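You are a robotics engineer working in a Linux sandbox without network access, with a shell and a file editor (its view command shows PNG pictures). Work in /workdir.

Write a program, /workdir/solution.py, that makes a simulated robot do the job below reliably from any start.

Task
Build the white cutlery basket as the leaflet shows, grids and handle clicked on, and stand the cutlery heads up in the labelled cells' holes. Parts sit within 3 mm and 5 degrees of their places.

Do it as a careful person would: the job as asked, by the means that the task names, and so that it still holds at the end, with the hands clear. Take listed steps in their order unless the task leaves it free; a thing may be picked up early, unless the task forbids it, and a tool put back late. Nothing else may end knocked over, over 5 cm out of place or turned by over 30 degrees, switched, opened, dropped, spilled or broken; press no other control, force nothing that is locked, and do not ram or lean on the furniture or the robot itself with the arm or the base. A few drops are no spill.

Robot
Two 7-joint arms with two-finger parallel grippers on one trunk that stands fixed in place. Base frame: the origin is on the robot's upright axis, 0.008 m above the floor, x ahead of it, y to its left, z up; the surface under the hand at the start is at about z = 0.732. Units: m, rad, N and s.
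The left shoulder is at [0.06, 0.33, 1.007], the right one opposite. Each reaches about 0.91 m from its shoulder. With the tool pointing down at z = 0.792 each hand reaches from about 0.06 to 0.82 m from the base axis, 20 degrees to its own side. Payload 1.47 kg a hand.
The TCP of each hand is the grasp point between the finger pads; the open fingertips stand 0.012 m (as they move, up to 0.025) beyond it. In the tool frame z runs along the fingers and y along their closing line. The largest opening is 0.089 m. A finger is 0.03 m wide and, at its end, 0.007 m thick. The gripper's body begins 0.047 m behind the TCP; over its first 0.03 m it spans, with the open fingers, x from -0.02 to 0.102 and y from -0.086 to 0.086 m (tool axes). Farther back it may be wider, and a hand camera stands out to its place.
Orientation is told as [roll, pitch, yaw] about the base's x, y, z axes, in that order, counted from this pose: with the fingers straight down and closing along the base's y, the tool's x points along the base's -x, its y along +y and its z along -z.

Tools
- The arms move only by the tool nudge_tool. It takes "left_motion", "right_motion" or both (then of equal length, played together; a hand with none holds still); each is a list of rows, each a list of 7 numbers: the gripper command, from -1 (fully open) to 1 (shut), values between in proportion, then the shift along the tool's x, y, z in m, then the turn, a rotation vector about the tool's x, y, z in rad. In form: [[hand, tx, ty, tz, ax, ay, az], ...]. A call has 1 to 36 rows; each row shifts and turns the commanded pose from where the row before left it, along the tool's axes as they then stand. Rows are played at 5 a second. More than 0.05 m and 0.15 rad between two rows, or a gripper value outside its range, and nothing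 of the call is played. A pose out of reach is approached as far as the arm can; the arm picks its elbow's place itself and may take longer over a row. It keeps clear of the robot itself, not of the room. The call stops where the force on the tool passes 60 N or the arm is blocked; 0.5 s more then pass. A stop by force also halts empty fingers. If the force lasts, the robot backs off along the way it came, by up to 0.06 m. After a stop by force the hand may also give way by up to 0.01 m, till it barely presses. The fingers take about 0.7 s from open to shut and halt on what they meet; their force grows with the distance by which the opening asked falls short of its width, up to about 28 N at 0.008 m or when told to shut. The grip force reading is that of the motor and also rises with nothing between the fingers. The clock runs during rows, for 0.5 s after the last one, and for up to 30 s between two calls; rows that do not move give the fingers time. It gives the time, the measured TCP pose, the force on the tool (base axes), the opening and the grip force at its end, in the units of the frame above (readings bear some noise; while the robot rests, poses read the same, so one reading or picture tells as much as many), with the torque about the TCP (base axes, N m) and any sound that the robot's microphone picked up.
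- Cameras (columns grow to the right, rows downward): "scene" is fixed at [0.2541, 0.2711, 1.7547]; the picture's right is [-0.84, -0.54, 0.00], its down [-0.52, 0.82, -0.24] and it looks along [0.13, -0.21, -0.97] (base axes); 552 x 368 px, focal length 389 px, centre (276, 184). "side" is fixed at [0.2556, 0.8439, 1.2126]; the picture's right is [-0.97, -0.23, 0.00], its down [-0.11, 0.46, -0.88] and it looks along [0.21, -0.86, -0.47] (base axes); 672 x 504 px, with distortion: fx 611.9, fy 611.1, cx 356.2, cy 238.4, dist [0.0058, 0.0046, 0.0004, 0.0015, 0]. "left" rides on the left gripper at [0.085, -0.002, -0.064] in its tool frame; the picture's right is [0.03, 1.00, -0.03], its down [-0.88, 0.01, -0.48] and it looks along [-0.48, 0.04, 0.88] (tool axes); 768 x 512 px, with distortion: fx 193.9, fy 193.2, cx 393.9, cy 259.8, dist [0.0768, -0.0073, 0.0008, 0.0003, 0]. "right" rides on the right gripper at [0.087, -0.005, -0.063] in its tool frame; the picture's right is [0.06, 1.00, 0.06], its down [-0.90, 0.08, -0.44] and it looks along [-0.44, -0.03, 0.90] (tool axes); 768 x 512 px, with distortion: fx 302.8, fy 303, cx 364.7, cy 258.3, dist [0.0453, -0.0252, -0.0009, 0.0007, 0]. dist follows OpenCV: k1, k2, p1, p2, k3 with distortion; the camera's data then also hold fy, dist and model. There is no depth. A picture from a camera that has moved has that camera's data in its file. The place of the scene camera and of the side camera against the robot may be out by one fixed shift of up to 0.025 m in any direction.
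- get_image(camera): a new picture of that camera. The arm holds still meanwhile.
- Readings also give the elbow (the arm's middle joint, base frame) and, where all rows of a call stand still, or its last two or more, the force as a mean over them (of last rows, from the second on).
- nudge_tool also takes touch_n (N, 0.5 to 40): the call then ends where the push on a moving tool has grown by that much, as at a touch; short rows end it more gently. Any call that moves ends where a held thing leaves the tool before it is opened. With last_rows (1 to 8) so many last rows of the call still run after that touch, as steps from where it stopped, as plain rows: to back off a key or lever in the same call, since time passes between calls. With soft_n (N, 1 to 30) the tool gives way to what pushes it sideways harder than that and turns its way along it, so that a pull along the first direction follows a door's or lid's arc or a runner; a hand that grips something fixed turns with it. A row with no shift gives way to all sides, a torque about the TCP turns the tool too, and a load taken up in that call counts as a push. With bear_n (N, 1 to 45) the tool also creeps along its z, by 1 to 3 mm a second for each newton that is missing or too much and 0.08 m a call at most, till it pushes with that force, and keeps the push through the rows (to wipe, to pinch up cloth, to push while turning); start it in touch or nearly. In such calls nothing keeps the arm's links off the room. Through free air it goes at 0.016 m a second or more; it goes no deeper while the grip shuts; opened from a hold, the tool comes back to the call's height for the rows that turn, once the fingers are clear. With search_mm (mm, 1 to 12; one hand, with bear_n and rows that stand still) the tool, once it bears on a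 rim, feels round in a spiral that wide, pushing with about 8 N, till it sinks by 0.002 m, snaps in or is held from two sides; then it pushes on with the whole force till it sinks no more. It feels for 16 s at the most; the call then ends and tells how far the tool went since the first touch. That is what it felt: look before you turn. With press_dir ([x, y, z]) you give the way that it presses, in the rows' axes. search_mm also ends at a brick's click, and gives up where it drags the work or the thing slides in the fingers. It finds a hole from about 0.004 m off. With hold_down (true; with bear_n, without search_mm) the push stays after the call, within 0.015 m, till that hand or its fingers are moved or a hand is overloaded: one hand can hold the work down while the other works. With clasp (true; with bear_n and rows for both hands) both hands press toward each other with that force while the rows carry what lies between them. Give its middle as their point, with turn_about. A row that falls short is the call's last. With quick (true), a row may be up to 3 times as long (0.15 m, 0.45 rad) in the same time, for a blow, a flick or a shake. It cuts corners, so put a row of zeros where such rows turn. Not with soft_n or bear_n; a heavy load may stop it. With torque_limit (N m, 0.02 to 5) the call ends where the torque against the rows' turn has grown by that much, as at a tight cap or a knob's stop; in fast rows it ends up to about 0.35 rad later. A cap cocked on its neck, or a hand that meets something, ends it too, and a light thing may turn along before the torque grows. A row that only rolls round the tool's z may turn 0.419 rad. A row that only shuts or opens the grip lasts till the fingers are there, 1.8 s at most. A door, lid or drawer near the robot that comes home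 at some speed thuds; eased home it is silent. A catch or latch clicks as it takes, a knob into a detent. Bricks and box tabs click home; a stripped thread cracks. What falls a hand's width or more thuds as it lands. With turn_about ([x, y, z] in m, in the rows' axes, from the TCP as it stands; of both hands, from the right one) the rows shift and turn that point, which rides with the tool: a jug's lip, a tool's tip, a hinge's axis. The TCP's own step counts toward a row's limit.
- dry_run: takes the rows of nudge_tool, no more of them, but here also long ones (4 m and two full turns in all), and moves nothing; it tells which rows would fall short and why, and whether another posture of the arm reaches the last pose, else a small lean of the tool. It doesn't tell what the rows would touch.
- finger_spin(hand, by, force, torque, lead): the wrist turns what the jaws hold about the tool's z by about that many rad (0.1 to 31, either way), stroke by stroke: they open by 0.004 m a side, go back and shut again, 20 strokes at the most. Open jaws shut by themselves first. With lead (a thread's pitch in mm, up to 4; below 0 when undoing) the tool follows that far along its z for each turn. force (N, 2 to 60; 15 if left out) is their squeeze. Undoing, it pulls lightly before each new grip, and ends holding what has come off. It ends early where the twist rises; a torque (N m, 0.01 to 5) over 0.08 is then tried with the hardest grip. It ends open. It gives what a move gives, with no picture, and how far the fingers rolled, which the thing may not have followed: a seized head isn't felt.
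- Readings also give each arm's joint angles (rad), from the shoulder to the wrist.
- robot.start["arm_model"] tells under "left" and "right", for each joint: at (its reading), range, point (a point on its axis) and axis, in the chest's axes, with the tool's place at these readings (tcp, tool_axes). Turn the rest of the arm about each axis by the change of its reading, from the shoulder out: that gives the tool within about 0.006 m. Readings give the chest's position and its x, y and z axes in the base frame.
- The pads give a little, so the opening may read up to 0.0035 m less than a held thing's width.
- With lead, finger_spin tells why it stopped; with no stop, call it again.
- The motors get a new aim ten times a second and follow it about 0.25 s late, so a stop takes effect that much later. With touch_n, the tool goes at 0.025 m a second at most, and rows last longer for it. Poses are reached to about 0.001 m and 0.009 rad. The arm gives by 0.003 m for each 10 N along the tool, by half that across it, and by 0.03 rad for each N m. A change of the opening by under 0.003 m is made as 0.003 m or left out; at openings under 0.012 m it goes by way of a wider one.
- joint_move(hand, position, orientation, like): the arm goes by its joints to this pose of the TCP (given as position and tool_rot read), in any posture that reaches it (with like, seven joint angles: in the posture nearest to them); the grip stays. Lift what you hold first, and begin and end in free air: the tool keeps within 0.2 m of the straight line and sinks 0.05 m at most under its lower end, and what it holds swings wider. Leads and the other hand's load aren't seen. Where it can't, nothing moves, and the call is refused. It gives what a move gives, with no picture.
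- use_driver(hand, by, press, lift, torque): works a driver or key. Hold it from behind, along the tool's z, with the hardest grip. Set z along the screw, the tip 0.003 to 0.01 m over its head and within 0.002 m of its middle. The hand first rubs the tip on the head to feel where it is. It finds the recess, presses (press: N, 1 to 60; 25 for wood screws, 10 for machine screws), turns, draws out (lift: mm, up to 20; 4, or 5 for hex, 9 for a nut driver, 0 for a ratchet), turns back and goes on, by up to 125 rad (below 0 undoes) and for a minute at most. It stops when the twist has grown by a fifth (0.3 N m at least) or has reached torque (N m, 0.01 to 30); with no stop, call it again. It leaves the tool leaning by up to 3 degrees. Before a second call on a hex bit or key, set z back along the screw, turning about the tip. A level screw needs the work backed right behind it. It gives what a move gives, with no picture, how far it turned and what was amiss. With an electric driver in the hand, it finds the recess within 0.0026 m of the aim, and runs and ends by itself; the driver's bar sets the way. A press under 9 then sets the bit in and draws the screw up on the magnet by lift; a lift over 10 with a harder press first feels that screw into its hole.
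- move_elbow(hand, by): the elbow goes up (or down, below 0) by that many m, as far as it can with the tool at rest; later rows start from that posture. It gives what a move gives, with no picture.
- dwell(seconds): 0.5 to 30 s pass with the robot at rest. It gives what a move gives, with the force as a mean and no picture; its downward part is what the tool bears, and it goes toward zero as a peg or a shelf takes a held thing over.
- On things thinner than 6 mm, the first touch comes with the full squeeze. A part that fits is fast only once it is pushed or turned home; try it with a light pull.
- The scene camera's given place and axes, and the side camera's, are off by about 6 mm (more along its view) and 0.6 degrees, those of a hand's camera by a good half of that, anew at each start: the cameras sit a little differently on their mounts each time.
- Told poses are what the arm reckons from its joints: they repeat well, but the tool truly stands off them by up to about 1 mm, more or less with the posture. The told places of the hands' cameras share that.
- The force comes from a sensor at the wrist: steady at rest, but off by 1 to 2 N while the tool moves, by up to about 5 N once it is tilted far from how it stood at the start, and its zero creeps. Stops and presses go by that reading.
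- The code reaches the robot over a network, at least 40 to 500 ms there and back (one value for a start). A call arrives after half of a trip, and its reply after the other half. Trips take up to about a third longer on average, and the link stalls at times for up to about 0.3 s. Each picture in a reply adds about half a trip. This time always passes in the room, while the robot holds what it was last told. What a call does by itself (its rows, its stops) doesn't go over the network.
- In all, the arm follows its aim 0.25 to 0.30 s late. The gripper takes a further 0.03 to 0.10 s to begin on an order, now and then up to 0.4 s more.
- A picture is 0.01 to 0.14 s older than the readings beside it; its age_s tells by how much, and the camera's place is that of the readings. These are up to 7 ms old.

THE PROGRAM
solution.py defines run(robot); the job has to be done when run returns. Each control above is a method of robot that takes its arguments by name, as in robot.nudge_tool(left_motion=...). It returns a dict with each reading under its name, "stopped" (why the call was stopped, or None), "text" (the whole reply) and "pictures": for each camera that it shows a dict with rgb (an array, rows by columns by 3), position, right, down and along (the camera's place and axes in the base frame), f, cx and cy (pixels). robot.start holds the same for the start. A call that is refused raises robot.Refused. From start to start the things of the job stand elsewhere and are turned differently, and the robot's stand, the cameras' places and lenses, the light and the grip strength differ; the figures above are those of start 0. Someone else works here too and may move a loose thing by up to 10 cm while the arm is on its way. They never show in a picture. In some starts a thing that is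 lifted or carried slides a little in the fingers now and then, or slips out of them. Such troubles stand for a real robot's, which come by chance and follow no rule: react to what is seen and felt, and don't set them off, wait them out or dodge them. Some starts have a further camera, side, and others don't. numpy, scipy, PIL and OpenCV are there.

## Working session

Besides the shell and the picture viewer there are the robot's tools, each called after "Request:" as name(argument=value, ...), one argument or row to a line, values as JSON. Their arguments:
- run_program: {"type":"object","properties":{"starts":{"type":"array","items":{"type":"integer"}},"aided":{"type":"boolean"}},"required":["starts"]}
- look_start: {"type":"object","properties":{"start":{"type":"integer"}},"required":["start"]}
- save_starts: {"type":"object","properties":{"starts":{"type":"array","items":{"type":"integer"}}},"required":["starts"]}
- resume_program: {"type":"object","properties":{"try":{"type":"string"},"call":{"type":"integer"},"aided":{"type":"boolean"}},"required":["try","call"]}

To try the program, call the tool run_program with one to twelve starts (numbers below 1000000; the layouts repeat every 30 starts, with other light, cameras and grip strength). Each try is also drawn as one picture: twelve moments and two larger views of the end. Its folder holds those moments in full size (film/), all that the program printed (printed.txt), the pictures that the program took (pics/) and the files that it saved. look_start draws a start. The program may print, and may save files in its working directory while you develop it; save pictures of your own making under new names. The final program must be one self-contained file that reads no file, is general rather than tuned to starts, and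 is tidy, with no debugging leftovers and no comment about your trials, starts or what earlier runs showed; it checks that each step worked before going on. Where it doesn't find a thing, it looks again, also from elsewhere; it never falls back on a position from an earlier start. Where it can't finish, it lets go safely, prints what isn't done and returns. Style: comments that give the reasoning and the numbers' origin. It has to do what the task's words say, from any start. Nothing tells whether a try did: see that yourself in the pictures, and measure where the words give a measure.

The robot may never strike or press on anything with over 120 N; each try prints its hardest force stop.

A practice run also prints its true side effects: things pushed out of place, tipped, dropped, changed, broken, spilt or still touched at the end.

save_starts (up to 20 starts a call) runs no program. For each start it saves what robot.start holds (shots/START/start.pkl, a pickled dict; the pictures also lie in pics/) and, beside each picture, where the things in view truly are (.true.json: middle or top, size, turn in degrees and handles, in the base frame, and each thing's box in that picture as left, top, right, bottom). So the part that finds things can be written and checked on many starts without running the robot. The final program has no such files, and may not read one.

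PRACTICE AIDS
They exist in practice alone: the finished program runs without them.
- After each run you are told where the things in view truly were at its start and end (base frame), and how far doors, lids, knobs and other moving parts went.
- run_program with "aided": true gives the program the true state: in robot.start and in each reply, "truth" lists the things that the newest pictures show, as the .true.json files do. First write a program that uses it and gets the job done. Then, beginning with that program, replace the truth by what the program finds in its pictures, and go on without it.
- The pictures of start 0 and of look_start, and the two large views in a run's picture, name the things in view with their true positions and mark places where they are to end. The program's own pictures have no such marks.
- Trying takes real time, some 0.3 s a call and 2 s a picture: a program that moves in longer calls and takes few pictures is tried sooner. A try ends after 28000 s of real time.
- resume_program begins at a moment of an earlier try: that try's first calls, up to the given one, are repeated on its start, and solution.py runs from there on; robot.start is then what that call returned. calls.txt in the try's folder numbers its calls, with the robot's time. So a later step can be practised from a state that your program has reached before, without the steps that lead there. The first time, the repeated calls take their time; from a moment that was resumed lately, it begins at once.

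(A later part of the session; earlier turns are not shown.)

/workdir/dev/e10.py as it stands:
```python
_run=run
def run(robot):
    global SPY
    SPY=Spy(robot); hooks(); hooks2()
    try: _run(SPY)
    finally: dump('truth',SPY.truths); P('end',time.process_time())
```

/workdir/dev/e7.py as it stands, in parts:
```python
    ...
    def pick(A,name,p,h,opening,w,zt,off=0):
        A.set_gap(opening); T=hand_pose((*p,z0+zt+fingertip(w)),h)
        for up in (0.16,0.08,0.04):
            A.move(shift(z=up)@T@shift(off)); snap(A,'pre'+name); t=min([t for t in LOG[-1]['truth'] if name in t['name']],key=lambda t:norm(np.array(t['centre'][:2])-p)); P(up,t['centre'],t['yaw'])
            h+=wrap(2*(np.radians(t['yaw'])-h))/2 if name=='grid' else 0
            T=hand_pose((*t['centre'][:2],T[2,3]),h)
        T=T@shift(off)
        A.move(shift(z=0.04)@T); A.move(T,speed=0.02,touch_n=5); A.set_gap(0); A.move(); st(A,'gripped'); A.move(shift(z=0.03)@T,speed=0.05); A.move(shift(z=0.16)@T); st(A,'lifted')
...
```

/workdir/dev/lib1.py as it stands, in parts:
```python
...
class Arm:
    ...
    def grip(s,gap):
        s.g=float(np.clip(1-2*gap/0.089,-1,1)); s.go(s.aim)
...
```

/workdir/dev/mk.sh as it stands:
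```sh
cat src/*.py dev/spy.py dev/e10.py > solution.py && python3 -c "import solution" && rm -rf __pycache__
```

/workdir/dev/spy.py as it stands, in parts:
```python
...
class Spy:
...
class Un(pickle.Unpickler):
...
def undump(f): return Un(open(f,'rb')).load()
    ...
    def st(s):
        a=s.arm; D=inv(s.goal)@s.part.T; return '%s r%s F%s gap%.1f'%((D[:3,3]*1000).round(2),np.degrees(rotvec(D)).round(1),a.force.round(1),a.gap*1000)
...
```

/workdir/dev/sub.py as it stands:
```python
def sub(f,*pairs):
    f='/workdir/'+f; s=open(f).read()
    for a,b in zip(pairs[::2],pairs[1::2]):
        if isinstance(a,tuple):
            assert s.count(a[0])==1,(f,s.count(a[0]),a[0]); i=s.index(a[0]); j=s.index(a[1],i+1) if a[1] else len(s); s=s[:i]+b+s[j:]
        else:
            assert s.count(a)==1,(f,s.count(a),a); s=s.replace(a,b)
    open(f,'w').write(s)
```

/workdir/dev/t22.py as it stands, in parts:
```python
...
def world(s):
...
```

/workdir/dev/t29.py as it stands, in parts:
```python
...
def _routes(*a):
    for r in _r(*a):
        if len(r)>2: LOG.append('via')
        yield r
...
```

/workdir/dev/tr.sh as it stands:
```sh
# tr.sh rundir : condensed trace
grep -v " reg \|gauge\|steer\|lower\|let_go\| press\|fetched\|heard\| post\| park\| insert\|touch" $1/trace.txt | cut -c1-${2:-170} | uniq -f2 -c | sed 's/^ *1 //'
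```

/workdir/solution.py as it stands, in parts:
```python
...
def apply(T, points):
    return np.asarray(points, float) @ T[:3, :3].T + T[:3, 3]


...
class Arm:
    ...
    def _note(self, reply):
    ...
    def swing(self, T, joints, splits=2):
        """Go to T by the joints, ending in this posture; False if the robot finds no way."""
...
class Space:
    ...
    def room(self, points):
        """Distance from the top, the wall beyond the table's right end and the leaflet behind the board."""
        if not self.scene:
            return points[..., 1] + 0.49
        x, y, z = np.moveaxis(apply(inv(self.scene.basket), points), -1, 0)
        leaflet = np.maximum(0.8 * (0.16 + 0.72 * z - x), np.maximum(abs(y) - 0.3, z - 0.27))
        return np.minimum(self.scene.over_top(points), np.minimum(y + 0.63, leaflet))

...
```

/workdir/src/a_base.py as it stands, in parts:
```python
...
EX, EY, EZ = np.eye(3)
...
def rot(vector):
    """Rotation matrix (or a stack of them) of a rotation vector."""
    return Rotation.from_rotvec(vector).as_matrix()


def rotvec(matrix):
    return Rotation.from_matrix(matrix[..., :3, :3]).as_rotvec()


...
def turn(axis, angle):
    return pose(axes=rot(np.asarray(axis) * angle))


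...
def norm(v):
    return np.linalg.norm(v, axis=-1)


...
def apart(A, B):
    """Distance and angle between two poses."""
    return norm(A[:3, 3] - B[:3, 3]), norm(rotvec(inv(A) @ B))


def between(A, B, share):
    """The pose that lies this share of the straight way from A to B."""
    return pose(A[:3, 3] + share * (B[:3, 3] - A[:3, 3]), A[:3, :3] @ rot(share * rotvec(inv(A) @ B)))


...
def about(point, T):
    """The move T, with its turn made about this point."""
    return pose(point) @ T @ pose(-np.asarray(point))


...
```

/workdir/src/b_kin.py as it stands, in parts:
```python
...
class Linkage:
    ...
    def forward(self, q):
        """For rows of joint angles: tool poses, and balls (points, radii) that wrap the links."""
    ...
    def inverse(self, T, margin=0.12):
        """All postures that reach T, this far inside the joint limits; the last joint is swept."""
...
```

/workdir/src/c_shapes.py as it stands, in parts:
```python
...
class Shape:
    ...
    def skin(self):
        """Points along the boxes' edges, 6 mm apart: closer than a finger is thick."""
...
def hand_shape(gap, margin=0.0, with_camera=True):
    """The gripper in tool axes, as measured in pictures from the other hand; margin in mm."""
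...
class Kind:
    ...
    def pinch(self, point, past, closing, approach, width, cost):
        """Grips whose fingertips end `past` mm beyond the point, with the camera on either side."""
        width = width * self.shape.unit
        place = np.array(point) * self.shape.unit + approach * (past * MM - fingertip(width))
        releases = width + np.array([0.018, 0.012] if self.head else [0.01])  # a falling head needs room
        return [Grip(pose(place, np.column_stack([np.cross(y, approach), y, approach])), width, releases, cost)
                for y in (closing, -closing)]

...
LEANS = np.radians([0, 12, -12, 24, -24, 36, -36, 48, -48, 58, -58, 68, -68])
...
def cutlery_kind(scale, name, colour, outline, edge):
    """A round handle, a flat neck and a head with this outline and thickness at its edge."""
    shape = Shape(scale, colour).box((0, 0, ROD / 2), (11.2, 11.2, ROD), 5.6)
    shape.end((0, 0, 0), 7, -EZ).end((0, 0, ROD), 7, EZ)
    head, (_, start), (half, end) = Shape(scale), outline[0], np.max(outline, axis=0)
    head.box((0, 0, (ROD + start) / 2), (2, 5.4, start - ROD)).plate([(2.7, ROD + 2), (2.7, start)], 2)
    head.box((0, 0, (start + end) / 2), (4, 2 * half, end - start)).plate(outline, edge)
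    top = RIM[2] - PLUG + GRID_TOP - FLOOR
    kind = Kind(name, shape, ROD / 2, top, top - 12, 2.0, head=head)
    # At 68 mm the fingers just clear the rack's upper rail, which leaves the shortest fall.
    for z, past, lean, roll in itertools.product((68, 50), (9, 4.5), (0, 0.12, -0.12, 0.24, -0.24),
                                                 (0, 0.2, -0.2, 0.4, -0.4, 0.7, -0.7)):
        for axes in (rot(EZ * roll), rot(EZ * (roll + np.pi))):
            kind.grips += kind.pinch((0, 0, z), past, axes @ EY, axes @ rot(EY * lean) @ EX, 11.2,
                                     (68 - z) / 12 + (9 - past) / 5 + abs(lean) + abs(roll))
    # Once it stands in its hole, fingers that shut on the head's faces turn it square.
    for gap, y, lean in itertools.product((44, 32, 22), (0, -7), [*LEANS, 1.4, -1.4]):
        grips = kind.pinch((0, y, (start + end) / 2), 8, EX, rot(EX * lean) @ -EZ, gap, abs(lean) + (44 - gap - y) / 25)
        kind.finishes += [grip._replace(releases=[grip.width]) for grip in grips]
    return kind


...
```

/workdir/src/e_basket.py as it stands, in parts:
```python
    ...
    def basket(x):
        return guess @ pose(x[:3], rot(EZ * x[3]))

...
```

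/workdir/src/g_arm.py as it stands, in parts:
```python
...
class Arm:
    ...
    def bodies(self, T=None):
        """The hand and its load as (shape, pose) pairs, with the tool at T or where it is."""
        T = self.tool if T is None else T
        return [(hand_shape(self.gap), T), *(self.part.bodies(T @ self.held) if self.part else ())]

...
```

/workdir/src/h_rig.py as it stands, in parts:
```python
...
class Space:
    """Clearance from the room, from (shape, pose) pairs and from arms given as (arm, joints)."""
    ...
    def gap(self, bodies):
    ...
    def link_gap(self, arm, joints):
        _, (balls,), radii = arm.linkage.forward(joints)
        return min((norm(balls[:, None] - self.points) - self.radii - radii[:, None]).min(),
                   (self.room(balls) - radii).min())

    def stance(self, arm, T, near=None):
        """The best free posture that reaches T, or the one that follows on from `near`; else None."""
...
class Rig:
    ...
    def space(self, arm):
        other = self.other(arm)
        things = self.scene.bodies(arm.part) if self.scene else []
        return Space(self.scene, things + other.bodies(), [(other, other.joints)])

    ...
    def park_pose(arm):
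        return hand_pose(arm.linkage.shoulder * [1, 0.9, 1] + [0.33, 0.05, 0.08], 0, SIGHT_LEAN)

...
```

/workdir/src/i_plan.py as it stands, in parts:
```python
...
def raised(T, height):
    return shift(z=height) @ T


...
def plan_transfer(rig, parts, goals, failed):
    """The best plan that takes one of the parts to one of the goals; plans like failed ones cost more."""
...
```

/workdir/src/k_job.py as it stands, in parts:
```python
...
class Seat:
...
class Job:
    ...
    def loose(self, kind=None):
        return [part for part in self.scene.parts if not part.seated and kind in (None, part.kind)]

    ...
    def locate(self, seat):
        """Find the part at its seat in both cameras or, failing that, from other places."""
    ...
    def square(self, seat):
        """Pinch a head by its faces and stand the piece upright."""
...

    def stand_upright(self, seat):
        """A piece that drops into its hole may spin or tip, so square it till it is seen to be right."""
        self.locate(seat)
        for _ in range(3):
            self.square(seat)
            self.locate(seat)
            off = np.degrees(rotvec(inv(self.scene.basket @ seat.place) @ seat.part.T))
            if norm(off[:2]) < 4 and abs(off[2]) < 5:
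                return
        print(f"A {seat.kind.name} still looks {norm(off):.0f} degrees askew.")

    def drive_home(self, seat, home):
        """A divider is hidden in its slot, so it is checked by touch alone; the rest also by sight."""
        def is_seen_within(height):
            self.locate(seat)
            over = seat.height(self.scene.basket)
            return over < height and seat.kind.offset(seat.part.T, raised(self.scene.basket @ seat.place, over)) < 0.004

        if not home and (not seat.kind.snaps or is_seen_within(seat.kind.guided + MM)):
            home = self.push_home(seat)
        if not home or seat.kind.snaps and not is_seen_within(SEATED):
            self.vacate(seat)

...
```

```bash
cd /workdir && cat > dev/t31.py <<'E'
W=1; exec(open('dev/t22.py').read())
rig,S,seats=world(9)
for i,(kind,p) in enumerate(seats):
    seat=Seat(kind,p); G=S.basket@seat.place; q=[q for q in S.parts if q.kind is kind and not q.seated][0]; q.T=G; q.seated=True
    if i<9: continue
    sp=Space(S,S.bodies(q)); end=kind.head.skin[:,2].max()/S.unit; arm=rig.left
    for tilt,down,y in itertools.product((0,0.05),(26,16),(-7,-12)):
        o=[]
        for lean in np.radians([12,18,24,30,36,48]):
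          for g in kind.pinch((0,y,end-down+8),8,EX,rot(EX*-lean)@-EZ,22,0):
            T=G@about(EZ*kind.guided,turn(EY,tilt))@g.T; r=[len(arm.linkage.inverse(raised(T,h)))>0 for h in (0,0.03,0.054,0.094)]
            if r[0]: o.append('%.0f%s:%d,%.0f'%(np.degrees(lean),'+-'[int(g.T[0,1]<0)],sum(r),1000*sp.gap([(hand_shape(g.width),T)])))
        print(i,tilt,down,y,*o)
E
python3 dev/t31.py
```

```text
9 0 26 -7 18+:1,13 18-:1,13 24+:3,3 24-:3,11 30+:4,-9 30-:4,8 36+:4,-13 36-:4,7 48+:4,-13 48-:4,-3
9 0 26 -12 18+:1,15 18-:1,15 24+:3,3 24-:3,14 30+:4,-8 30-:4,11 36+:4,-13 36-:4,7 48+:4,-13 48-:4,-3
9 0 16 -7 18+:1,16 18-:1,16 24+:2,12 24-:2,14 30+:4,0 30-:4,13 36+:4,-11 36-:4,11 48+:4,-13 48-:4,5
9 0 16 -12 24+:2,13 24-:2,18 30+:3,0 30-:3,16 36+:4,-10 36-:4,14 48+:4,-13 48-:4,5
9 0.05 26 -7 24+:1,3 24-:1,8 30+:3,-9 30-:3,5 36+:4,-11 36-:4,2 48+:4,-13 48-:4,-3
9 0.05 26 -12 24+:1,3 24-:1,11 30+:3,-8 30-:3,8 36+:4,-12 36-:4,5 48+:4,-13 48-:4,-3
9 0.05 16 -7 24+:1,12 24-:1,12 30+:2,0 30-:2,10 36+:4,-11 36-:4,7 48+:4,-12 48-:4,4
9 0.05 16 -12 30+:2,0 30-:2,14 36+:3,-10 36-:3,11 48+:4,-13 48-:4,4
10 0 26 -7 24+:1,-13 24-:1,-8 30+:3,-13 30-:3,-12 36+:4,-17 36-:4,-17 48+:4,-21 48-:4,-21
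10 0 26 -12 24+:1,-13 24-:1,-9 30+:3,-13 30-:3,-12 36+:4,-16 36-:4,-16 48+:4,-21 48-:4,-21
10 0 16 -7 24+:1,-12 24-:1,-1 30+:3,-13 30-:3,-4 36+:4,-13 36-:4,-9 48+:4,-16 48-:4,-16
10 0 16 -12 30+:3,-13 30-:3,-5 36+:4,-13 36-:4,-8 48+:4,-17 48-:4,-17
10 0.05 26 -7 30+:1,-13 30-:1,-12 36+:3,-17 36-:3,-17 48+:4,-21 48-:4,-21
10 0.05 26 -12 30+:1,-12 30-:1,-12 36+:3,-16 36-:3,-16 48+:4,-21 48-:4,-21
10 0.05 16 -7 30+:1,-12 30-:1,-4 36+:3,-13 36-:3,-8 48+:4,-16 48-:4,-16
10 0.05 16 -12 30+:1,-12 30-:1,-5 36+:3,-13 36-:3,-8 48+:4,-17 48-:4,-17
11 0 26 -7 36+:3,-12 36-:3,-4 48+:4,-14 48-:4,-19
11 0 26 -12 36+:2,-13 36-:2,-4 48+:4,-14 48-:4,-20
11 0 16 -7 36+:2,-11 36-:2,4 48+:4,-11 48-:4,-12
11 0 16 -12 36+:2,-13 36-:2,4 48+:4,-13 48-:4,-12
11 0.05 26 -7 48+:4,-14 48-:4,-19
11 0.05 26 -12 48+:4,-14 48-:4,-20
11 0.05 16 -7 48+:4,-11 48-:4,-12
11 0.05 16 -12 48+:4,-13 48-:4,-12
```

```bash
cd /workdir && cat > /tmp/p.py <<'E'
from sub import sub
sub('src/c_shapes.py',
('    for gap, y, lean in itertools.product((44','        kind.finishes +='),
'''    for gap, y, z, lean in itertools.product((44, 32, 22), (0, -7), (0, 9), [*LEANS, 0.52, -0.52, 1.4, -1.4]):
        grips = kind.pinch((0, y, (start + end) / 2 + z), 8, EX, rot(EX * lean) @ -EZ, gap,
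                           abs(lean) + (44 - gap - y + 2 * z) / 25)
''')
sub('src/k_job.py',
('    def stand_upright','    def drive_home'),
'''    def stand_upright(self, seat):
        """A piece that drops into its hole may spin or tip, so square it till it is seen to be right."""
        for attempt in range(4):
            self.locate(seat)
            off = np.degrees(rotvec(inv(self.scene.basket @ seat.place) @ seat.part.T))
            if attempt and norm(off[:2]) < 4 and abs(off[2]) < 5:  # by sight alone it is only known to 4 degrees
                return
            with contextlib.suppress(Trouble):
                self.square(seat)
        print(f"Not done: a {seat.kind.name} still looks {norm(off):.0f} degrees askew.")

''')
E
PYTHONPATH=dev python3 /tmp/p.py; bash dev/mk.sh
```

```text
(no output)
```

Request:
run_program(
  starts=[9,25,13,21],
  aided=true,
)

```text
start 9: the program ran to its end; ended at 966 s after 529 calls; force stops 0; side effects: none; picture: runs/024_start9/film.png
truly, at the start (base frame, m): grey divider middle [0.648, 0.264, 0.794], turned -64.0 degrees; grey divider middle [0.663, 0.242, 0.794], turned -79.0 degrees; blue fork middle [0.718, -0.106, 0.772], turned -79.0 degrees; blue fork middle [0.74, -0.217, 0.772], turned -79.0 degrees; red spoon middle [0.745, -0.254, 0.772], turned -79.0 degrees; red spoon middle [0.724, -0.144, 0.772], turned -79.0 degrees; yellow teaspoon middle [0.716, -0.184, 0.772], turned -79.0 degrees; yellow teaspoon middle [0.73, -0.296, 0.772], turned -79.0 degrees; teal grid middle [0.509, 0.426, 0.762], turned 167.0 degrees; teal grid middle [0.557, 0.081, 0.763], turned 107.0 degrees; teal grid middle [0.662, 0.437, 0.763], turned 152.0 degrees; teal handle middle [0.74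, 0.378, 0.805], turned -120.0 degrees
truly, at the end (base frame, m): grey divider middle [0.745, 0.031, 0.798], turned -78.0 degrees; grey divider middle [0.729, 0.117, 0.798], turned -79.0 degrees; blue fork middle [0.724, 0.14, 0.853], turned -79.0 degrees; blue fork middle [0.716, 0.181, 0.853], turned -79.0 degrees; red spoon middle [0.731, 0.095, 0.851], turned -79.0 degrees; red spoon middle [0.741, 0.051, 0.851], turned -79.0 degrees; yellow teaspoon middle [0.75, 0.009, 0.836], turned -120.0 degrees; yellow teaspoon middle [0.758, -0.032, 0.836], turned -78.0 degrees; teal grid middle [0.754, -0.012, 0.841], turned -79.0 degrees; teal grid middle [0.737, 0.074, 0.841], turned 101.0 degrees; teal grid middle [0.72, 0.16, 0.841], turned 101.0 degrees; teal handle middle [0.77, 0.08, 0.854], turned 101.0 degrees
Not done: a teaspoon still looks 43 degrees askew.
The basket is built and the cutlery stands in it.

start 25: the program ran to its end; ended at 1557 s after 700 calls; force stops 0; side effects: none; picture: runs/024_start25/film.png
truly, at the start (base frame, m): grey divider middle [0.692, 0.262, 0.792], turned -96.0 degrees; grey divider middle [0.688, 0.218, 0.792], turned -96.0 degrees; blue fork middle [0.635, -0.128, 0.771], turned -96.0 degrees; blue fork middle [0.623, -0.239, 0.771], turned -96.0 degrees; red spoon middle [0.617, -0.276, 0.771], turned -96.0 degrees; red spoon middle [0.629, -0.165, 0.771], turned -96.0 degrees; yellow teaspoon middle [0.61, -0.2, 0.771], turned -96.0 degrees; yellow teaspoon middle [0.598, -0.311, 0.771], turned -96.0 degrees; teal grid middle [0.615, 0.379, 0.762], turned 60.0 degrees; teal grid middle [0.541, 0.256, 0.762], turned 141.0 degrees; teal grid middle [0.729, 0.331, 0.762], turned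 -102.0 degrees; teal handle middle [0.781, 0.301, 0.804], turned 73.0 degrees; white cutlery basket middle [0.714, 0.036, 0.795], turned -96.0 degrees; cutlery basket board middle [0.668, 0.041, 0.758], turned -96.0 degrees
truly, at the end (base frame, m): grey divider middle [0.702, -0.006, 0.796], turned -96.0 degrees; grey divider middle [0.711, 0.08, 0.796], turned -96.0 degrees; blue fork middle [0.719, 0.143, 0.852], turned -98.0 degrees; blue fork middle [0.715, 0.103, 0.852], turned -94.0 degrees; red spoon middle [0.71, 0.057, 0.85], turned -96.0 degrees; red spoon middle [0.705, 0.017, 0.85], turned -96.0 degrees; yellow teaspoon middle [0.699, -0.029, 0.835], turned -96.0 degrees; yellow teaspoon middle [0.695, -0.069, 0.835], turned -96.0 degrees; teal grid middle [0.717, 0.123, 0.84], turned 84.0 degrees; teal grid middle [0.707, 0.037, 0.84], turned -96.0 degrees; teal grid middle [0.697, -0.049, 0.84], turned 84.0 degrees; teal handle middle [0.74, 0.033, 0.852], turned 83.0 degrees
Trying again: the handle is no longer where it was.
Trying again: there is no way to take the handle.
Not done: a spoon still looks 6 degrees askew.
Not done: a teaspoon still looks 6 degrees askew.
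Not done: a teaspoon still looks 5 degrees askew.
The basket is built and the cutlery stands in it.

start 13: the program ran to its end; ended at 1069 s after 681 calls; force stops 0; side effects: cb handle on the floor; picture: runs/024_start13/film.png
truly, at the start (base frame, m): grey divider middle [0.636, 0.145, 0.791], turned -93.0 degrees; grey divider middle [0.634, 0.102, 0.791], turned -93.0 degrees; blue fork middle [0.606, -0.232, 0.77], turned -93.0 degrees; blue fork middle [0.601, -0.339, 0.77], turned -93.0 degrees; red spoon middle [0.598, -0.375, 0.77], turned -93.0 degrees; red spoon middle [0.603, -0.268, 0.77], turned -93.0 degrees; yellow teaspoon middle [0.587, -0.303, 0.77], turned -93.0 degrees; yellow teaspoon middle [0.582, -0.41, 0.77], turned -93.0 degrees; teal grid middle [0.51, 0.146, 0.762], turned 139.0 degrees; teal grid middle [0.651, 0.328, 0.753], turned 167.0 degrees; teal grid middle [0.642, 0.232, 0.762], turned 116.0 degrees; teal handle middle [0.734, 0.206, 0.802], turned 45.0 degrees; white cutlery basket middle [0.671, -0.07, 0.793], turned -93.0 degrees; cutlery basket board middle [0.626, -0.068, 0.758], turned -93.0 degrees
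truly, at the end (base frame, m): grey divider middle [0.504, -0.11, 0.795], turned -91.0 degrees; grey divider middle [0.506, -0.026, 0.795], turned -91.0 degrees; blue fork middle [0.606, -0.232, 0.77], turned -93.0 degrees; blue fork middle [0.601, -0.339, 0.77], turned -93.0 degrees; red spoon middle [0.598, -0.375, 0.77], turned -93.0 degrees; red spoon middle [0.603, -0.268, 0.77], turned -93.0 degrees; yellow teaspoon middle [0.586, -0.303, 0.77], turned -93.0 degrees; yellow teaspoon middle [0.582, -0.41, 0.77], turned -93.0 degrees; teal grid middle [0.504, -0.151, 0.836], turned -91.0 degrees; teal grid middle [0.506, 0.016, 0.836], turned 89.0 degrees; teal grid middle [0.505, -0.068, 0.836], turned 89.0 degrees; teal handle middle [0.17, -0.489, 0.007], turned -49.0 degrees; white cutlery basket middle [0.512, -0.068, 0.793], turned -91.0 degrees; cutlery basket board middle [0.626, -0.068, 0.758], turned -93.0 degrees
Trying again: the grid left the left hand.
Trying again: no free way for the left hand.
Trying again: the handle is not in its place.
Trying again: the basket is no longer where it was.
Trying again: the basket was not found again.
Trying again: the basket was not found again.
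Trying again: the basket was not found again.
Trying again: the basket was not found again.
Stopped: the basket was not found again. Not fitted: handle, fork, fork, spoon, spoon, teaspoon, teaspoon.

start 21: the program ran to its end; ended at 568 s after 323 calls; force stops 0; side effects: none; picture: runs/024_start21/film.png
truly, at the start (base frame, m): grey divider middle [0.594, 0.262, 0.779], turned -95.0 degrees; grey divider middle [0.591, 0.219, 0.779], turned -95.0 degrees; blue fork middle [0.55, -0.116, 0.758], turned -95.0 degrees; blue fork middle [0.541, -0.223, 0.758], turned -95.0 degrees; red spoon middle [0.536, -0.259, 0.758], turned -95.0 degrees; red spoon middle [0.545, -0.151, 0.758], turned -95.0 degrees; yellow teaspoon middle [0.528, -0.186, 0.758], turned -95.0 degrees; yellow teaspoon middle [0.519, -0.294, 0.758], turned -95.0 degrees; teal grid middle [0.442, 0.137, 0.75], turned 89.0 degrees; teal grid middle [0.463, 0.024, 0.75], turned -95.0 degrees; teal grid middle [0.631, 0.439, 0.741], turned 177.0 degrees; teal handle middle [0.715, 0.303, 0.79], turned -143.0 degrees; white cutlery basket middle [0.621, 0.044, 0.782], turned -95.0 degrees; cutlery basket board middle [0.576, 0.048, 0.746], turned -95.0 degrees
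truly, at the end (base frame, m): grey divider middle [0.611, 0.002, 0.783], turned -95.0 degrees; grey divider middle [0.618, 0.086, 0.783], turned -95.0 degrees; blue fork middle [0.55, -0.116, 0.758], turned -95.0 degrees; blue fork middle [0.541, -0.223, 0.758], turned -95.0 degrees; red spoon middle [0.536, -0.259, 0.758], turned -95.0 degrees; red spoon middle [0.545, -0.152, 0.758], turned -95.0 degrees; yellow teaspoon middle [0.528, -0.186, 0.758], turned -95.0 degrees; yellow teaspoon middle [0.519, -0.294, 0.758], turned -95.0 degrees; teal grid middle [0.622, 0.128, 0.825], turned 85.0 degrees; teal grid middle [0.615, 0.044, 0.825], turned 85.0 degrees; teal grid middle [0.627, 0.444, 0.739], turned 176.0 degrees; teal handle middle [0.715, 0.303, 0.79], turned -143.0 degrees
Trying again: the grid left the left hand.
Trying again: there is no way to take the grid.
Trying again: there is no way to take the grid.
Trying again: there is no way to take the grid.
Trying again: there is no way to take the grid.
Trying again: there is no way to take the grid.
Trying again: there is no way to take the grid.
Trying again: there is no way to take the grid.
Stopped: there is no way to take the grid. Not fitted: grid, handle, fork, fork, spoon, spoon, teaspoon, teaspoon.
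```

```bash
cd /workdir && bash dev/tr.sh runs/024_start13 230 | head -70
```

```text
60 84s calib 8 10 [664.04 -69.86 753.49] k 0.9865 0.98 cpu 10.42
60 84s search 18 {'grid': 3, 'handle': 1, 'fork': 2, 'spoon': 2, 'teaspoon': 2, 'divider': 2} -> 12 cpu 13.06
60 84s PLAN divider left cost 0.21 at [-37.6 171.3   0.1] tilt0 yaw177 open 31.95 to [ 0.  41.7  3.6] tilt0 yaw177 h 0.0 cpu 0.14
89 153s PLAN divider left cost 0.42 at [-37.3 211.4   0.3] tilt2 yaw-3 open 31.95 to [  0.  -41.7   3.6] tilt0 yaw-3 h 0.0 cpu 0.16
117 198s PLAN grid left cost 0.0 at [-29.9 395.3  -8.2] tilt7 yaw77 open 66.9 to [ 0.  83.4 74.1] tilt0 yaw-3 h 0.0 cpu 0.4
147 245s locate grid [ 0.1  0.2 -0.7] [-0.2  0.1 -0.1] 95:169/88:102 ('true', 0, 0) cpu 0.2
147 245s PLAN grid left cost 0.63 at [-34.9 300.7  -0.1] tilt0 yaw26 open 78.9 to [ 0.   0.  74.1] tilt0 yaw-2 h 0.0 cpu 0.58
160 269s TROUBLE the grid left the left hand teal 92:105; teal 96:176/96:177/91:176;
174 289s search 4 {'grid': 1} -> 12 cpu 1.55
174 289s PLAN grid left cost 0.63 at [-36.2 299.9  -0.4] tilt1 yaw26 open 78.9 to [ 0.   0.  74.1] tilt0 yaw-2 h 0.0 cpu 0.58
203 338s locate grid [-0.  -0.  -0.7] [-0.7  0.2  0.1] 93:148/96:123 ('true', 0, 0) cpu 0.23
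203 338s PLAN grid left cost 0.94 at [-163.5  208.6   -0.6] tilt0 yaw-131 open 78.9 to [  0.  -83.4  74.1] tilt0 yaw-3 h 0.0 cpu 0.83
235 392s locate grid [0.2 0.1 0.5] [-0.1  0.4 -0.1] 95:114/90:120 ('true', 0, 0) cpu 0.21
235 392s PLAN handle left cost 0.84 at [ 56.9 278.8  -0.1] tilt0 yaw-45 open 39.25 to [32.4 -0.  45.2] tilt0 yaw177 h 0.0 cpu 0.26
     12 253 421s REFUSED joint_move left it found no way there; nothing moved
274 439s TROUBLE no free way for the left hand teal 93:102/85:108; teal 76:103/88:110/83:123;
      6 276 441s REFUSED joint_move left it found no way there; nothing moved
284 447s TROUBLE no free way for the left hand teal 93:102/85:108; teal 76:103/88:110/83:123;
      6 286 448s REFUSED joint_move left it found no way there; nothing moved
294 454s TROUBLE no free way for the left hand teal 93:102/85:108; teal 76:103/88:110/83:123;
      2 294 454s TROUBLE the handle has slid too far in the fingers teal 93:102/85:108; teal 76:103/88:110/83:123;
      6 295 454s REFUSED joint_move left it found no way there; nothing moved
304 460s TROUBLE no free way for the left hand teal 93:102/85:108; teal 76:103/88:110/83:123;
327 520s search 4 {'handle': 1} -> 12 cpu 1.79
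327 520s PLAN handle left cost 3.0 at [ 29.9 247.2   3.2] tilt88 yaw-61 open 17.1 to [32.4 -0.  45.2] tilt0 yaw177 h 0.0 cpu 1.43
395 632s locate handle [ 0.2 -0.4  2.2] [-0.2 -0.5  0.7] 93:147/92:85 ('true', 0, 1) cpu 0.43
395 632s  finish right 0.21 0 cpu 0.03
407 652s push_home handle False
407 652s TROUBLE the handle is not in its place teal 57:168/55:100; teal 41:179/37:108;
421 669s search 4 {'handle': 1} -> 11 cpu 2.84
434 689s search 4 {'handle': 1} -> 11 cpu 3.87
446 711s search 4 {'handle': 1} -> 11 cpu 2.66
461 736s search 4 {'handle': 1} -> 11 cpu 2.95
475 756s search 4 {'handle': 1} -> 12 cpu 1.69
475 756s PLAN handle right cost 0.21 at [32.2 -0.3 45.5] tilt0 yaw-2 open 39.25 to [32.4  0.  45.2] tilt0 yaw-3 h 0.0 cpu 0.13
496 789s TROUBLE the basket is no longer where it was
      2 496 789s TROUBLE the handle has slid too far in the fingers
      5 550 875s TROUBLE the basket was not found again
681 1069s end 113.51
```

View /workdir/runs/024_start13/film.png

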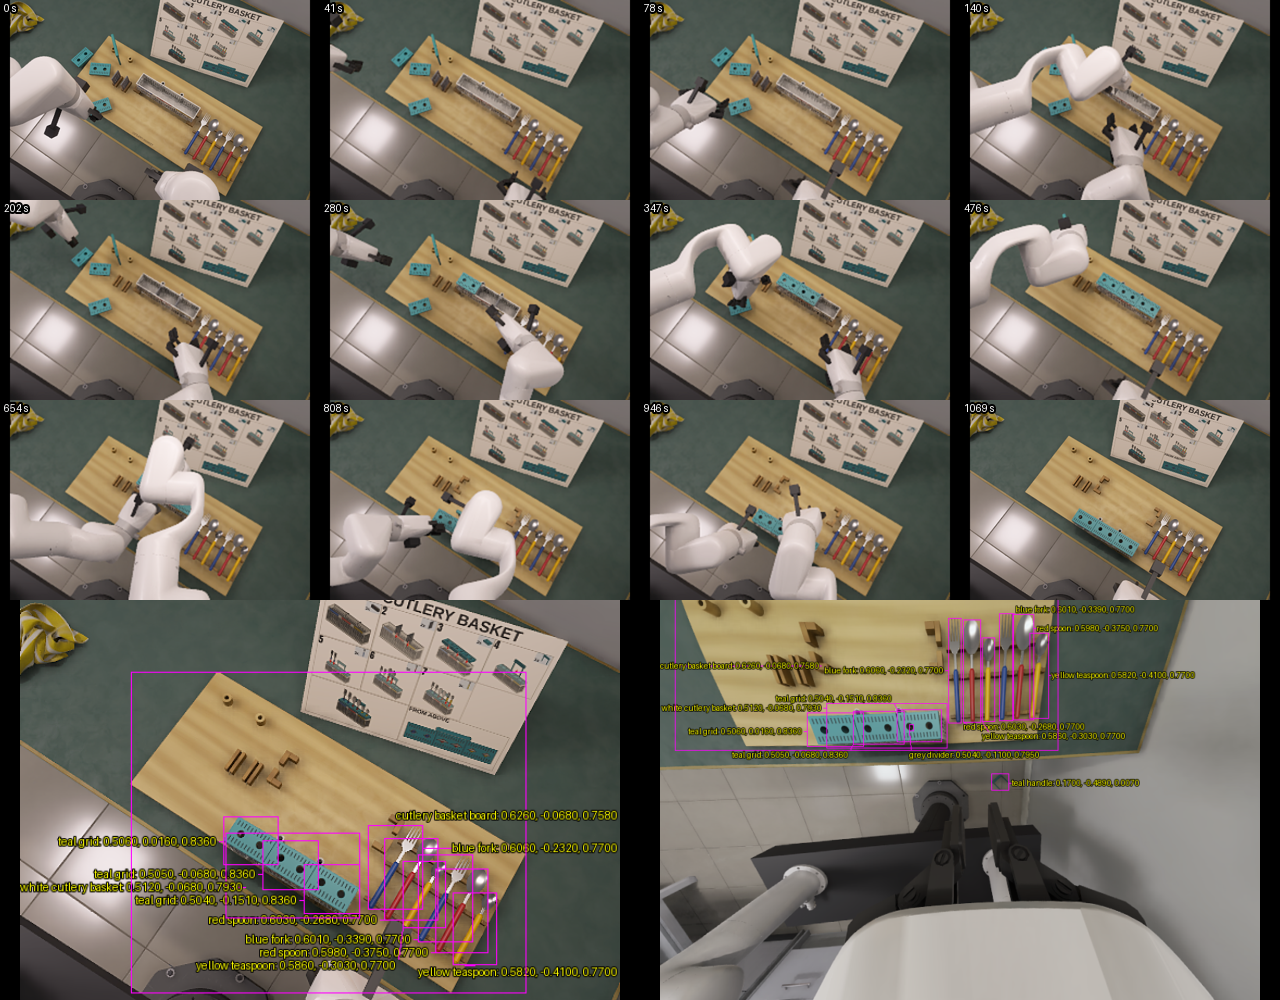

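```bash
cd /workdir && awk '$1>=156 && $1<=163 || $1>=250 && $1<=253 || $1>=340 && $1<=407' runs/024_start13/trace.txt | grep -v " reg " | cut -c1-260; sed -n '250,256p' runs/024_start13/calls.txt | cut -c1-330; awk '$1>=486 && $1<=520' runs/024_start13/trace.txt | cut -c1-200
```

```text
159 267s fetched gap 50.9/50.9 t 97:176 [-0.4  0.  -0.8]; t 97:206 ; t 94:153 ; t 96:177 [ 0.2 -0.2 -0. ]; t 97:205 ; t 92:105 ; t 91:176 [ 0.1 -0.2 -0.1];
160 269s !! nudge_tool {'stopped': 'stopped in row 5 (left hand): the held thing left the tool; the commanded pose is now the measured one', 'heard': 'thud'}
160 269s TROUBLE the grid left the left hand teal 92:105; teal 96:176/96:177/91:176;
251 418s fetched gap 11.2/11.2 t 91:102 [-0.2 -0.3 -0.2]; t 85:108 [-0.6  0.2 -0. ]; t 83:123 [-0.5  0.6 -0.3];
253 421s REFUSED joint_move left it found no way there; nothing moved
345 555s gauge [ 0.54  0.41 60.08] r[ 0.1 -0.2  0.1] F[-0.3 -0.1 -0.3] gap7.7 slid [ 0.2 -0.5 -0. ] [ 0.1 -0.3 -0. ] 84:152/90:128 1 cpu 0.27
346 557s  steer [ 0.63  0.02 49.99] r[ 0.2 -0.2 -0.1] F[-0.3 -0.1 -0.4] gap7.7 
347 560s  lower [-0.4   0.08 25.44] r[ 0.1 -0.   0.1] F[-0.8  0.4 -0.1] gap7.7 False
350 562s gauge [-1.45  0.31 50.64] r[ 0.2 -0.1  0.5] F[-0.1  0.  -0.1] gap7.7 slid [ 0.  -0.2  0. ] [ 0.6 -0.5 -0.2] 88:152/91:122 1 cpu 0.28
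351 564s  steer [ 0.25 -0.02 50.64] r[ 0.2 -0.1 -0. ] F[-0.3 -0.3 -0.3] gap7.7 
352 567s  lower [-0.35  0.24 25.36] r[ 0.1  0.  -0.1] F[-0.6  0.3  0.2] gap7.7 False
355 569s gauge [-1.14  0.45 51.39] r[0.2 0.2 0.5] F[-0.2 -0.5 -0.4] gap7.7 slid [-0.1 -0.   0.1] [ 1.  -0.5 -0.3] 88:153/94:122 1 cpu 0.26
356 571s  steer [-0.41 -1.71 50.18] r[ 0.2  0.2 -0.1] F[-0.5 -0.2 -0.3] gap7.7 
357 574s  lower [ 0.12 -0.99 24.69] r[ 0.2 -0.1 -0.1] F[-0.9 -0.6 -0.5] gap7.7 False
360 576s gauge [-0.4  -0.4  52.16] r[0.3 0.2 0.2] F[-0.3 -0.3 -0.3] gap7.7 slid [-0.2  0.2  0.4] [ 1.1 -0.5 -0.4] 87:153/94:123 1 cpu 0.27
361 578s  steer [-0.8   1.89 50.76] r[0.3 0.2 0.2] F[-0.3 -0.3 -0.3] gap7.7 
362 582s  lower [-1.17  0.96 25.33] r[-0.1  0.2  0.2] F[-0.9  0.1  0.5] gap7.7 False
365 584s gauge [-1.5   0.57 51.33] r[-0.1  0.3  0.4] F[-0.3 -0.2 -0.5] gap7.7 slid [-0.   0.4  0.5] [ 1.3 -0.4 -0.4] 88:153/92:122 1 cpu 0.26
366 585s  steer [-2.18  0.23 49.68] r[-0.   0.1  0.1] F[-0.3 -0.5 -0.3] gap7.7 
367 588s  lower [-3.04  0.18 25.82] r[0.  0.1 0.1] F[-0.6 -0.4  0.2] gap7.7 False
370 591s gauge [-1.51  0.33 51.13] r[-0.1 -1.   0.3] F[-0.6 -0.3 -0.4] gap7.7 slid [ 0.6  0.3 -0.2] [ 1.5 -1.4 -0.4] 87:153/90:124 1 cpu 0.27
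371 592s  steer [ 1.38  0.08 50.6 ] r[ 0.1  0.2 -0.1] F[-0.2 -0.3 -0.2] gap7.7 
373 592s gauge [ 1.2   0.21 50.45] r[0.1 0.2 0.1] F[-0.2 -0.3 -0.2] gap7.7 slid [ 0.4  0.5 -0.1] [ 1.7 -1.4 -0.4] 89:153/92:121 1 cpu 0.24
374 594s  steer [ 1.2   0.21 50.35] r[0.1 0.2 0.1] F[-0.1 -0.4 -0.5] gap7.7 
375 598s  lower [ 1.3  -0.14 15.15] r[ 0.1  0.2 -0. ] F[-0.3 -0.4 -0.3] gap7.7 True
376 600s  lower [1.05 0.01 2.11] r[0.2 0.2 0. ] F[-0.2 -0.2  1.1] gap7.7 False
390 626s  press 5.0[-1.  1.  4.] 4.2[-0.  1.  6.] 4.0[0. 1. 8.] 4.0[ 2.  1. 10.] 4.0[ 1.  2. 14.] 4.0[ 2.  1. 16.] 4.2[ 4. -0. 18.] 4.2[ 3.  1. 22.] 4.2[ 4.  0. 24.] 4.3[ 6. -0. 27.] 3.5[ 6. -0. 26.] 3.3[ 6. -1. 26.] 3.3[ 6. -1. 26.] 4.6[-1.  1.  3.]
393 632s  let_go [-3.56  0.7   1.6 ] r[1.4 3.8 0.9] F[-0.2 -0.1 -0.2] gap17.3 
393 632s  insert [-3.56  0.7   1.6 ] r[1.4 3.8 0.9] F[-0.2 -0.1 -0.2] gap17.3 False
395 632s locate handle [ 0.2 -0.4  2.2] [-0.2 -0.5  0.7] 93:147/92:85 ('true', 0, 1) cpu 0.43
395 632s  finish right 0.21 0 cpu 0.03
405 649s !! nudge_tool {'heard': 'snap'}
406 651s  press 8.1[-0. -0.  4.] 8.1[ 0. -0.  6.] 8.0[ 0. -0.  9.] 7.5[ 0. -0. 12.] 6.8[ 0.  0. 14.]* 6.9[-0.  0.  2.]*
407 652s push_home handle False
407 652s TROUBLE the handle is not in its place teal 57:168/55:100; teal 41:179/37:108;
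250 415.6 s nudge_tool
251 417.8 s nudge_tool
252 420.9 s nudge_tool
253 422.2 s nudge_tool
254 424.0 s nudge_tool
255 426.1 s nudge_tool
256 428.1 s nudge_tool
490 784s fetched gap 11.2/11.2 t 72:74 [-0.1  0.1 -0.2]; t 75:74 [ 0.3  0.4 -0.2]; t 66:74 [ 0.1  0.3 -0.1];
496 789s  reg 38:463/35:254 [0. 0. 0.] [0. 0. 0.] [0. 0. 0.]
496 789s  reg 44:493/33:278 [0. 0. 0.] [0. 0. 0.] [0. 0. 0.]
496 789s TROUBLE the basket is no longer where it was
496 789s TROUBLE the handle has slid too far in the fingers
496 789s TROUBLE the handle has slid too far in the fingers
496 789s  park left
504 804s !! joint_move {'heard': 'pop'}
505 806s  post True [-57. 168. 188.] cpu 0.25
508 813s  lower [-0.11 -0.28 72.74] r[0.1 0.1 0.2] F[-0.9 -0.1  1.4] gap11.2 False
511 819s !! nudge_tool {'heard': 'thud, thud, thud'}
511 819s  let_go [-0.11 -0.28 72.74] r[0.1 0.1 0.2] F[-0.2 -0.2  0.1] gap21.1 
512 821s !! nudge_tool {'heard': 'thud, thud'}
518 829s  park right
```

```bash
cd /workdir && cat > dev/t32.py <<'E'
exec(open('dev/c2.py').read())
j=undump('runs/024_start13/st/235_job.pkl'); rig,S=j.rig,j.scene; seat=j.seats[5]
pl=plan_transfer(rig,j.loose(seat.kind),seat.goals,[]); arm=pl.arm
print(pl.grip.cost,pl.pick.stance.joints,pl.put.stance.joints,pl.pick.stance.cost,pl.put.stance.cost, arm.linkage.low,arm.linkage.high)
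part=pl.pick.part; arm.part,arm.held=part,inv(pl.grip.T); arm.gap=pl.grip.width
T=raised(part.T@pl.pick.twin@pl.grip.T,0.025); L=rig.right; L.tool=L.aim=rig.park_pose(L); L.joints=rig.space(L).stance(L,L.tool).joints
sp=rig.space(arm); st=sp.stance(arm,T,pl.pick.stance.joints); arm.tool=arm.aim=T; arm.joints=st.joints
for a,b in itertools.islice(rig._routes(arm,pl.put.stance),6):
    q=np.linspace(a.joints,b.joints,21); Ts=arm.linkage.forward(q)[0]
    print(a.joints,b.joints,a.T[:3,3],b.T[:3,3],'bow %.3f'%max(apart(T,between(a.T,b.T,i/20))[0] for i,T in enumerate(Ts)),'gap %.3f %.3f'%(min(sp.gap(arm.bodies(T)) for T in Ts),min(sp.link_gap(arm,x) for x in q)),'turn',apart(a.T,b.T)[1])
E
python3 dev/t32.py; sed -n '250,305p' runs/024_start13/calls.txt | awk '{printf "%s:%s ",$1,$4}'; grep -c REFUSED runs/02[34]*/trace.txt; grep -h "posture differs" runs/02[34]*/trace.txt | head
```

```text
0.8377580409572782 [ 0.42  0.61  0.01  1.64 -1.1   0.9  -1.2 ] [0.35 0.86 0.   1.03 0.9  1.14 1.52] 0.007181741708242875 0.4377455296491866 [-3.05 -2.02 -3.05 -0.05 -3.05 -1.66 -3.05] [3.05 2.06 3.05 3.16 3.05 3.11 3.05]
[ 0.36  0.46  0.06  1.42 -0.92  1.1  -1.58] [ 0.37  0.84 -0.05  0.93  0.9   1.23  1.6 ] [0.73 0.2  1.06] [ 0.7  -0.06  1.01] bow 0.069 gap 0.036 0.230 turn 2.40402990991659
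[ 0.34  0.49  0.08  1.5  -0.98  1.04 -1.48] [0.32 0.86 0.03 0.77 0.81 1.31 1.72] [0.73 0.2  1.01] [ 0.7  -0.06  1.06] bow 0.069 gap 0.055 0.236 turn 2.40402990991659
[ 0.35  0.39  0.05  1.67 -1.    0.99 -1.42] [0.32 0.86 0.03 0.77 0.81 1.31 1.72] [0.7  0.21 1.  ] [ 0.7  -0.06  1.06] bow 0.067 gap 0.049 0.230 turn 2.40402990991659
[ 0.36  0.46  0.06  1.42 -0.92  1.1  -1.58] [ 0.36  0.56 -0.05  1.33  0.92  1.17  1.5 ] [0.73 0.2  1.06] [ 0.65 -0.03  1.03] bow 0.074 gap 0.027 0.250 turn 2.40402990991659
[ 0.36  0.46  0.06  1.42 -0.92  1.1  -1.58] [ 0.27  0.73 -0.06  1.05  0.9   1.31  1.52] [0.73 0.2  1.06] [0.7  0.01 1.03] bow 0.076 gap 0.035 0.257 turn 2.40402990991659
[ 0.5   0.07 -0.05  1.87 -0.91  1.08 -1.5 ] [0.32 0.73 0.05 1.15 0.86 1.14 1.54] [0.62 0.22 1.08] [ 0.68 -0.05  1.  ] bow 0.058 gap 0.027 0.221 turn 2.40402990991659
250:nudge_tool 251:nudge_tool 252:nudge_tool 253:nudge_tool 254:nudge_tool 255:nudge_tool 256:nudge_tool 257:joint_move 258:dwell 259:nudge_tool 260:nudge_tool 261:nudge_tool 262:nudge_tool 263:nudge_tool 264:nudge_tool 265:nudge_tool 266:nudge_tool 267:nudge_tool 268:nudge_tool 269:nudge_tool 270:nudge_tool 271:nudge_tool 272:nudge_tool 273:nudge_tool 274:nudge_tool 275:nudge_tool 276:nudge_tool 277:nudge_tool 278:nudge_tool 279:nudge_tool 280:nudge_tool 281:nudge_tool 282:nudge_tool 283:nudge_tool 284:nudge_tool 285:joint_move 286:dwell 287:get_image 288:joint_move 289:dwell 290:get_image 291:joint_move 292:dwell 293:get_image 294:nudge_tool 295:joint_move 296:dwell 297:get_image 298:joint_move 299:dwell 300:joint_move 301:dwell 302:nudge_tool 303:get_image 304:nudge_tool 305:get_image runs/023_start0/trace.txt:0
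runs/023_start12/trace.txt:0
runs/024_start13/trace.txt:30
runs/024_start21/trace.txt:0
runs/024_start25/trace.txt:0
runs/024_start9/trace.txt:10
16 24s !! posture differs [-0.06  0.02  0.37  2.23  0.93  0.51 -0.34] [0.283, 0.016, 0.028, 2.229, 0.941, 0.515, -0.347]
47 65s !! posture differs [-0.12  0.02  0.8   2.2  -0.77  1.04  1.04] [0.241, 0.016, 0.433, 2.204, -0.763, 1.033, 1.035]
53 73s !! posture differs [ 1.   -0.02 -1.11  2.33  0.99  0.73 -0.76] [0.304, -0.007, -0.428, 2.323, 0.998, 0.744, -0.768]
165 277s !! posture differs [-0.85 -0.    1.05  2.15 -0.09  0.7   0.26] [-0.449, -0.002, 0.651, 2.147, -0.099, 0.7, 0.269]
168 280s !! posture differs [-1.43  0.01  1.37  2.29  0.71  0.62 -0.54] [-0.574, 0.003, 0.508, 2.281, 0.717, 0.63, -0.543]
51 73s !! posture differs [-1.22  0.02  0.76  2.28  0.86  0.96 -0.92] [-0.892, 0.014, 0.428, 2.286, 0.871, 0.965, -0.93]
251 439s !! posture differs [ 0.1  -0.01 -0.35  2.21  0.12  0.65 -0.34] [-0.218, -0.012, -0.037, 2.211, 0.127, 0.651, -0.346]
287 502s !! posture differs [ 0.1  -0.01 -0.36  2.21  0.12  0.65 -0.34] [-0.211, -0.01, -0.045, 2.208, 0.12, 0.654, -0.34]
266 577s !! posture differs [-0.13  0.01  0.56  2.27  0.8   0.48 -0.53] [-0.597, 0.017, 1.033, 2.274, 0.782, 0.476, -0.517]
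53 75s !! posture differs [-1.49 -0.01  1.12  2.34  1.09  0.8  -1.08] [-0.819, -0.005, 0.45, 2.342, 1.091, 0.792, -1.077]
```

```bash
cd /workdir && cat > dev/e12.py <<'E'
def run(robot):
    global SPY
    SPY=Spy(robot)
    j=undump('/workdir/runs/024_start13/st/235_job.pkl'); rig=j.rig; arm=rig.left; arm._note(robot.start); arm.aim=arm.tool; arm.asked_gap=0
    q0=arm.joints; q1=np.array([0.37,0.84,-0.05,0.93,0.9,1.23,1.6]); sp=rig.space(arm); o=[]
    def go(s):
        q=q0+(q1-q0)*s; T=arm.linkage.forward(q)[0][0]; r=arm.swing(T,q,0); o.append('%.2f:%s(%.0f)'%(s,'ok' if r else 'NO',1000*min(sp.room(apply(T,hand_shape(arm.gap).skin))))); return r
    at=0
    for _ in range(5):
        for s in np.linspace(1,at,9)[:-1]:
            if go(s): at=s; break
        if at==1: break
    go(0)
    print(q0,*o)
E
cat src/*.py dev/spy.py dev/e12.py > solution.py; bash dev/tr.sh runs/024_start9 200 | grep -B2 -A2 REFUSED
```

```text
389 709s locate spoon [-1.4  1.  -1.2] [-0.  -0.2 -4.8] 78:43/84:72 ('true', 0, 0) cpu 1.11
389 709s PLAN spoon right cost 0.9 at [-149.2 -210.7   16.9] tilt90 yaw-168 open 21.59 to [ -0.  -21.3   3.8] tilt0 yaw-169 h 42.0 cpu 4.25
      2 407 753s REFUSED joint_move right it found no way there; nothing moved
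427 785s locate spoon [-0.4  0.8  0.1] [ -0.6  -1.1 -41.5] 82:46/68:49 ('true', 0, -40) cpu 1.07
427 785s  finish left 0.52 45.54 cpu 0.09
--
471 857s TROUBLE no hand can get at the teaspoon in its seat yellow 46:24/39:48; yellow 30:20/45:49;
471 857s PLAN teaspoon right cost 0.0 at [-155.  -361.    16.5] tilt90 yaw-169 open 39.59 to [   0.  -108.8    3.8] tilt0 yaw-169 h 42.0 cpu 1.9
      8 489 901s REFUSED joint_move right it found no way there; nothing moved
520 948s locate teaspoon [ 0.1  0.5 -0.1] [-0.9 -1.  -0.8] 76:33/64:37 ('true', 0, 1) cpu 1.21
520 948s TROUBLE no hand can get at the teaspoon in its seat yellow 50:32/45:32; yellow 54:35/41:35;
```

Request:
resume_program(
  try="024_start13",
  call=252,
)

```text
start 13: the program ran to its end; ended at 431 s after 16 calls; force stops 0; side effects: cb handle is still touched; picture: runs/025_start13/film.png
truly, at the start (base frame, m): grey divider middle [0.636, 0.145, 0.791], turned -93.0 degrees; grey divider middle [0.634, 0.102, 0.791], turned -93.0 degrees; blue fork middle [0.606, -0.232, 0.77], turned -93.0 degrees; blue fork middle [0.601, -0.339, 0.77], turned -93.0 degrees; red spoon middle [0.598, -0.375, 0.77], turned -93.0 degrees; red spoon middle [0.603, -0.268, 0.77], turned -93.0 degrees; yellow teaspoon middle [0.587, -0.303, 0.77], turned -93.0 degrees; yellow teaspoon middle [0.582, -0.41, 0.77], turned -93.0 degrees; teal grid middle [0.51, 0.146, 0.762], turned 139.0 degrees; teal grid middle [0.651, 0.328, 0.753], turned 167.0 degrees; teal grid middle [0.642, 0.232, 0.762], turned 116.0 degrees; teal handle middle [0.734, 0.206, 0.802], turned 45.0 degrees; white cutlery basket middle [0.671, -0.07, 0.793], turned -93.0 degrees; cutlery basket board middle [0.626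, -0.068, 0.758], turned -93.0 degrees
truly, at the end (base frame, m): grey divider middle [0.662, -0.112, 0.795], turned -93.0 degrees; grey divider middle [0.666, -0.028, 0.795], turned -93.0 degrees; blue fork middle [0.606, -0.232, 0.77], turned -93.0 degrees; blue fork middle [0.601, -0.339, 0.77], turned -93.0 degrees; red spoon middle [0.598, -0.375, 0.77], turned -93.0 degrees; red spoon middle [0.603, -0.268, 0.77], turned -93.0 degrees; yellow teaspoon middle [0.587, -0.303, 0.77], turned -93.0 degrees; yellow teaspoon middle [0.582, -0.41, 0.77], turned -93.0 degrees; teal grid middle [0.66, -0.153, 0.836], turned -93.0 degrees; teal grid middle [0.668, 0.014, 0.836], turned 87.0 degrees; teal grid middle [0.664, -0.07, 0.836], turned 87.0 degrees; teal handle middle [0.695, -0.075, 0.961], turned -93.0 degrees; white cutlery basket middle [0.671, -0.07, 0.793], turned -93.0 degrees; cutlery basket board middle [0.626, -0.068, 0.758], turned -93.0 degrees; basket leaflet middle [0.936, -0.098, 0.875], turned -79.0 degrees
[ 0.39  0.49  0.01  1.48 -0.94  1.05 -1.48] 1.00:NO(208) 0.88:NO(184) 0.75:NO(171) 0.62:NO(165) 0.50:NO(163) 0.38:ok(167) 1.00:NO(208) 0.92:NO(193) 0.84:NO(179) 0.77:NO(172) 0.69:ok(168) 1.00:ok(208) 0.00:NO(206)
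```

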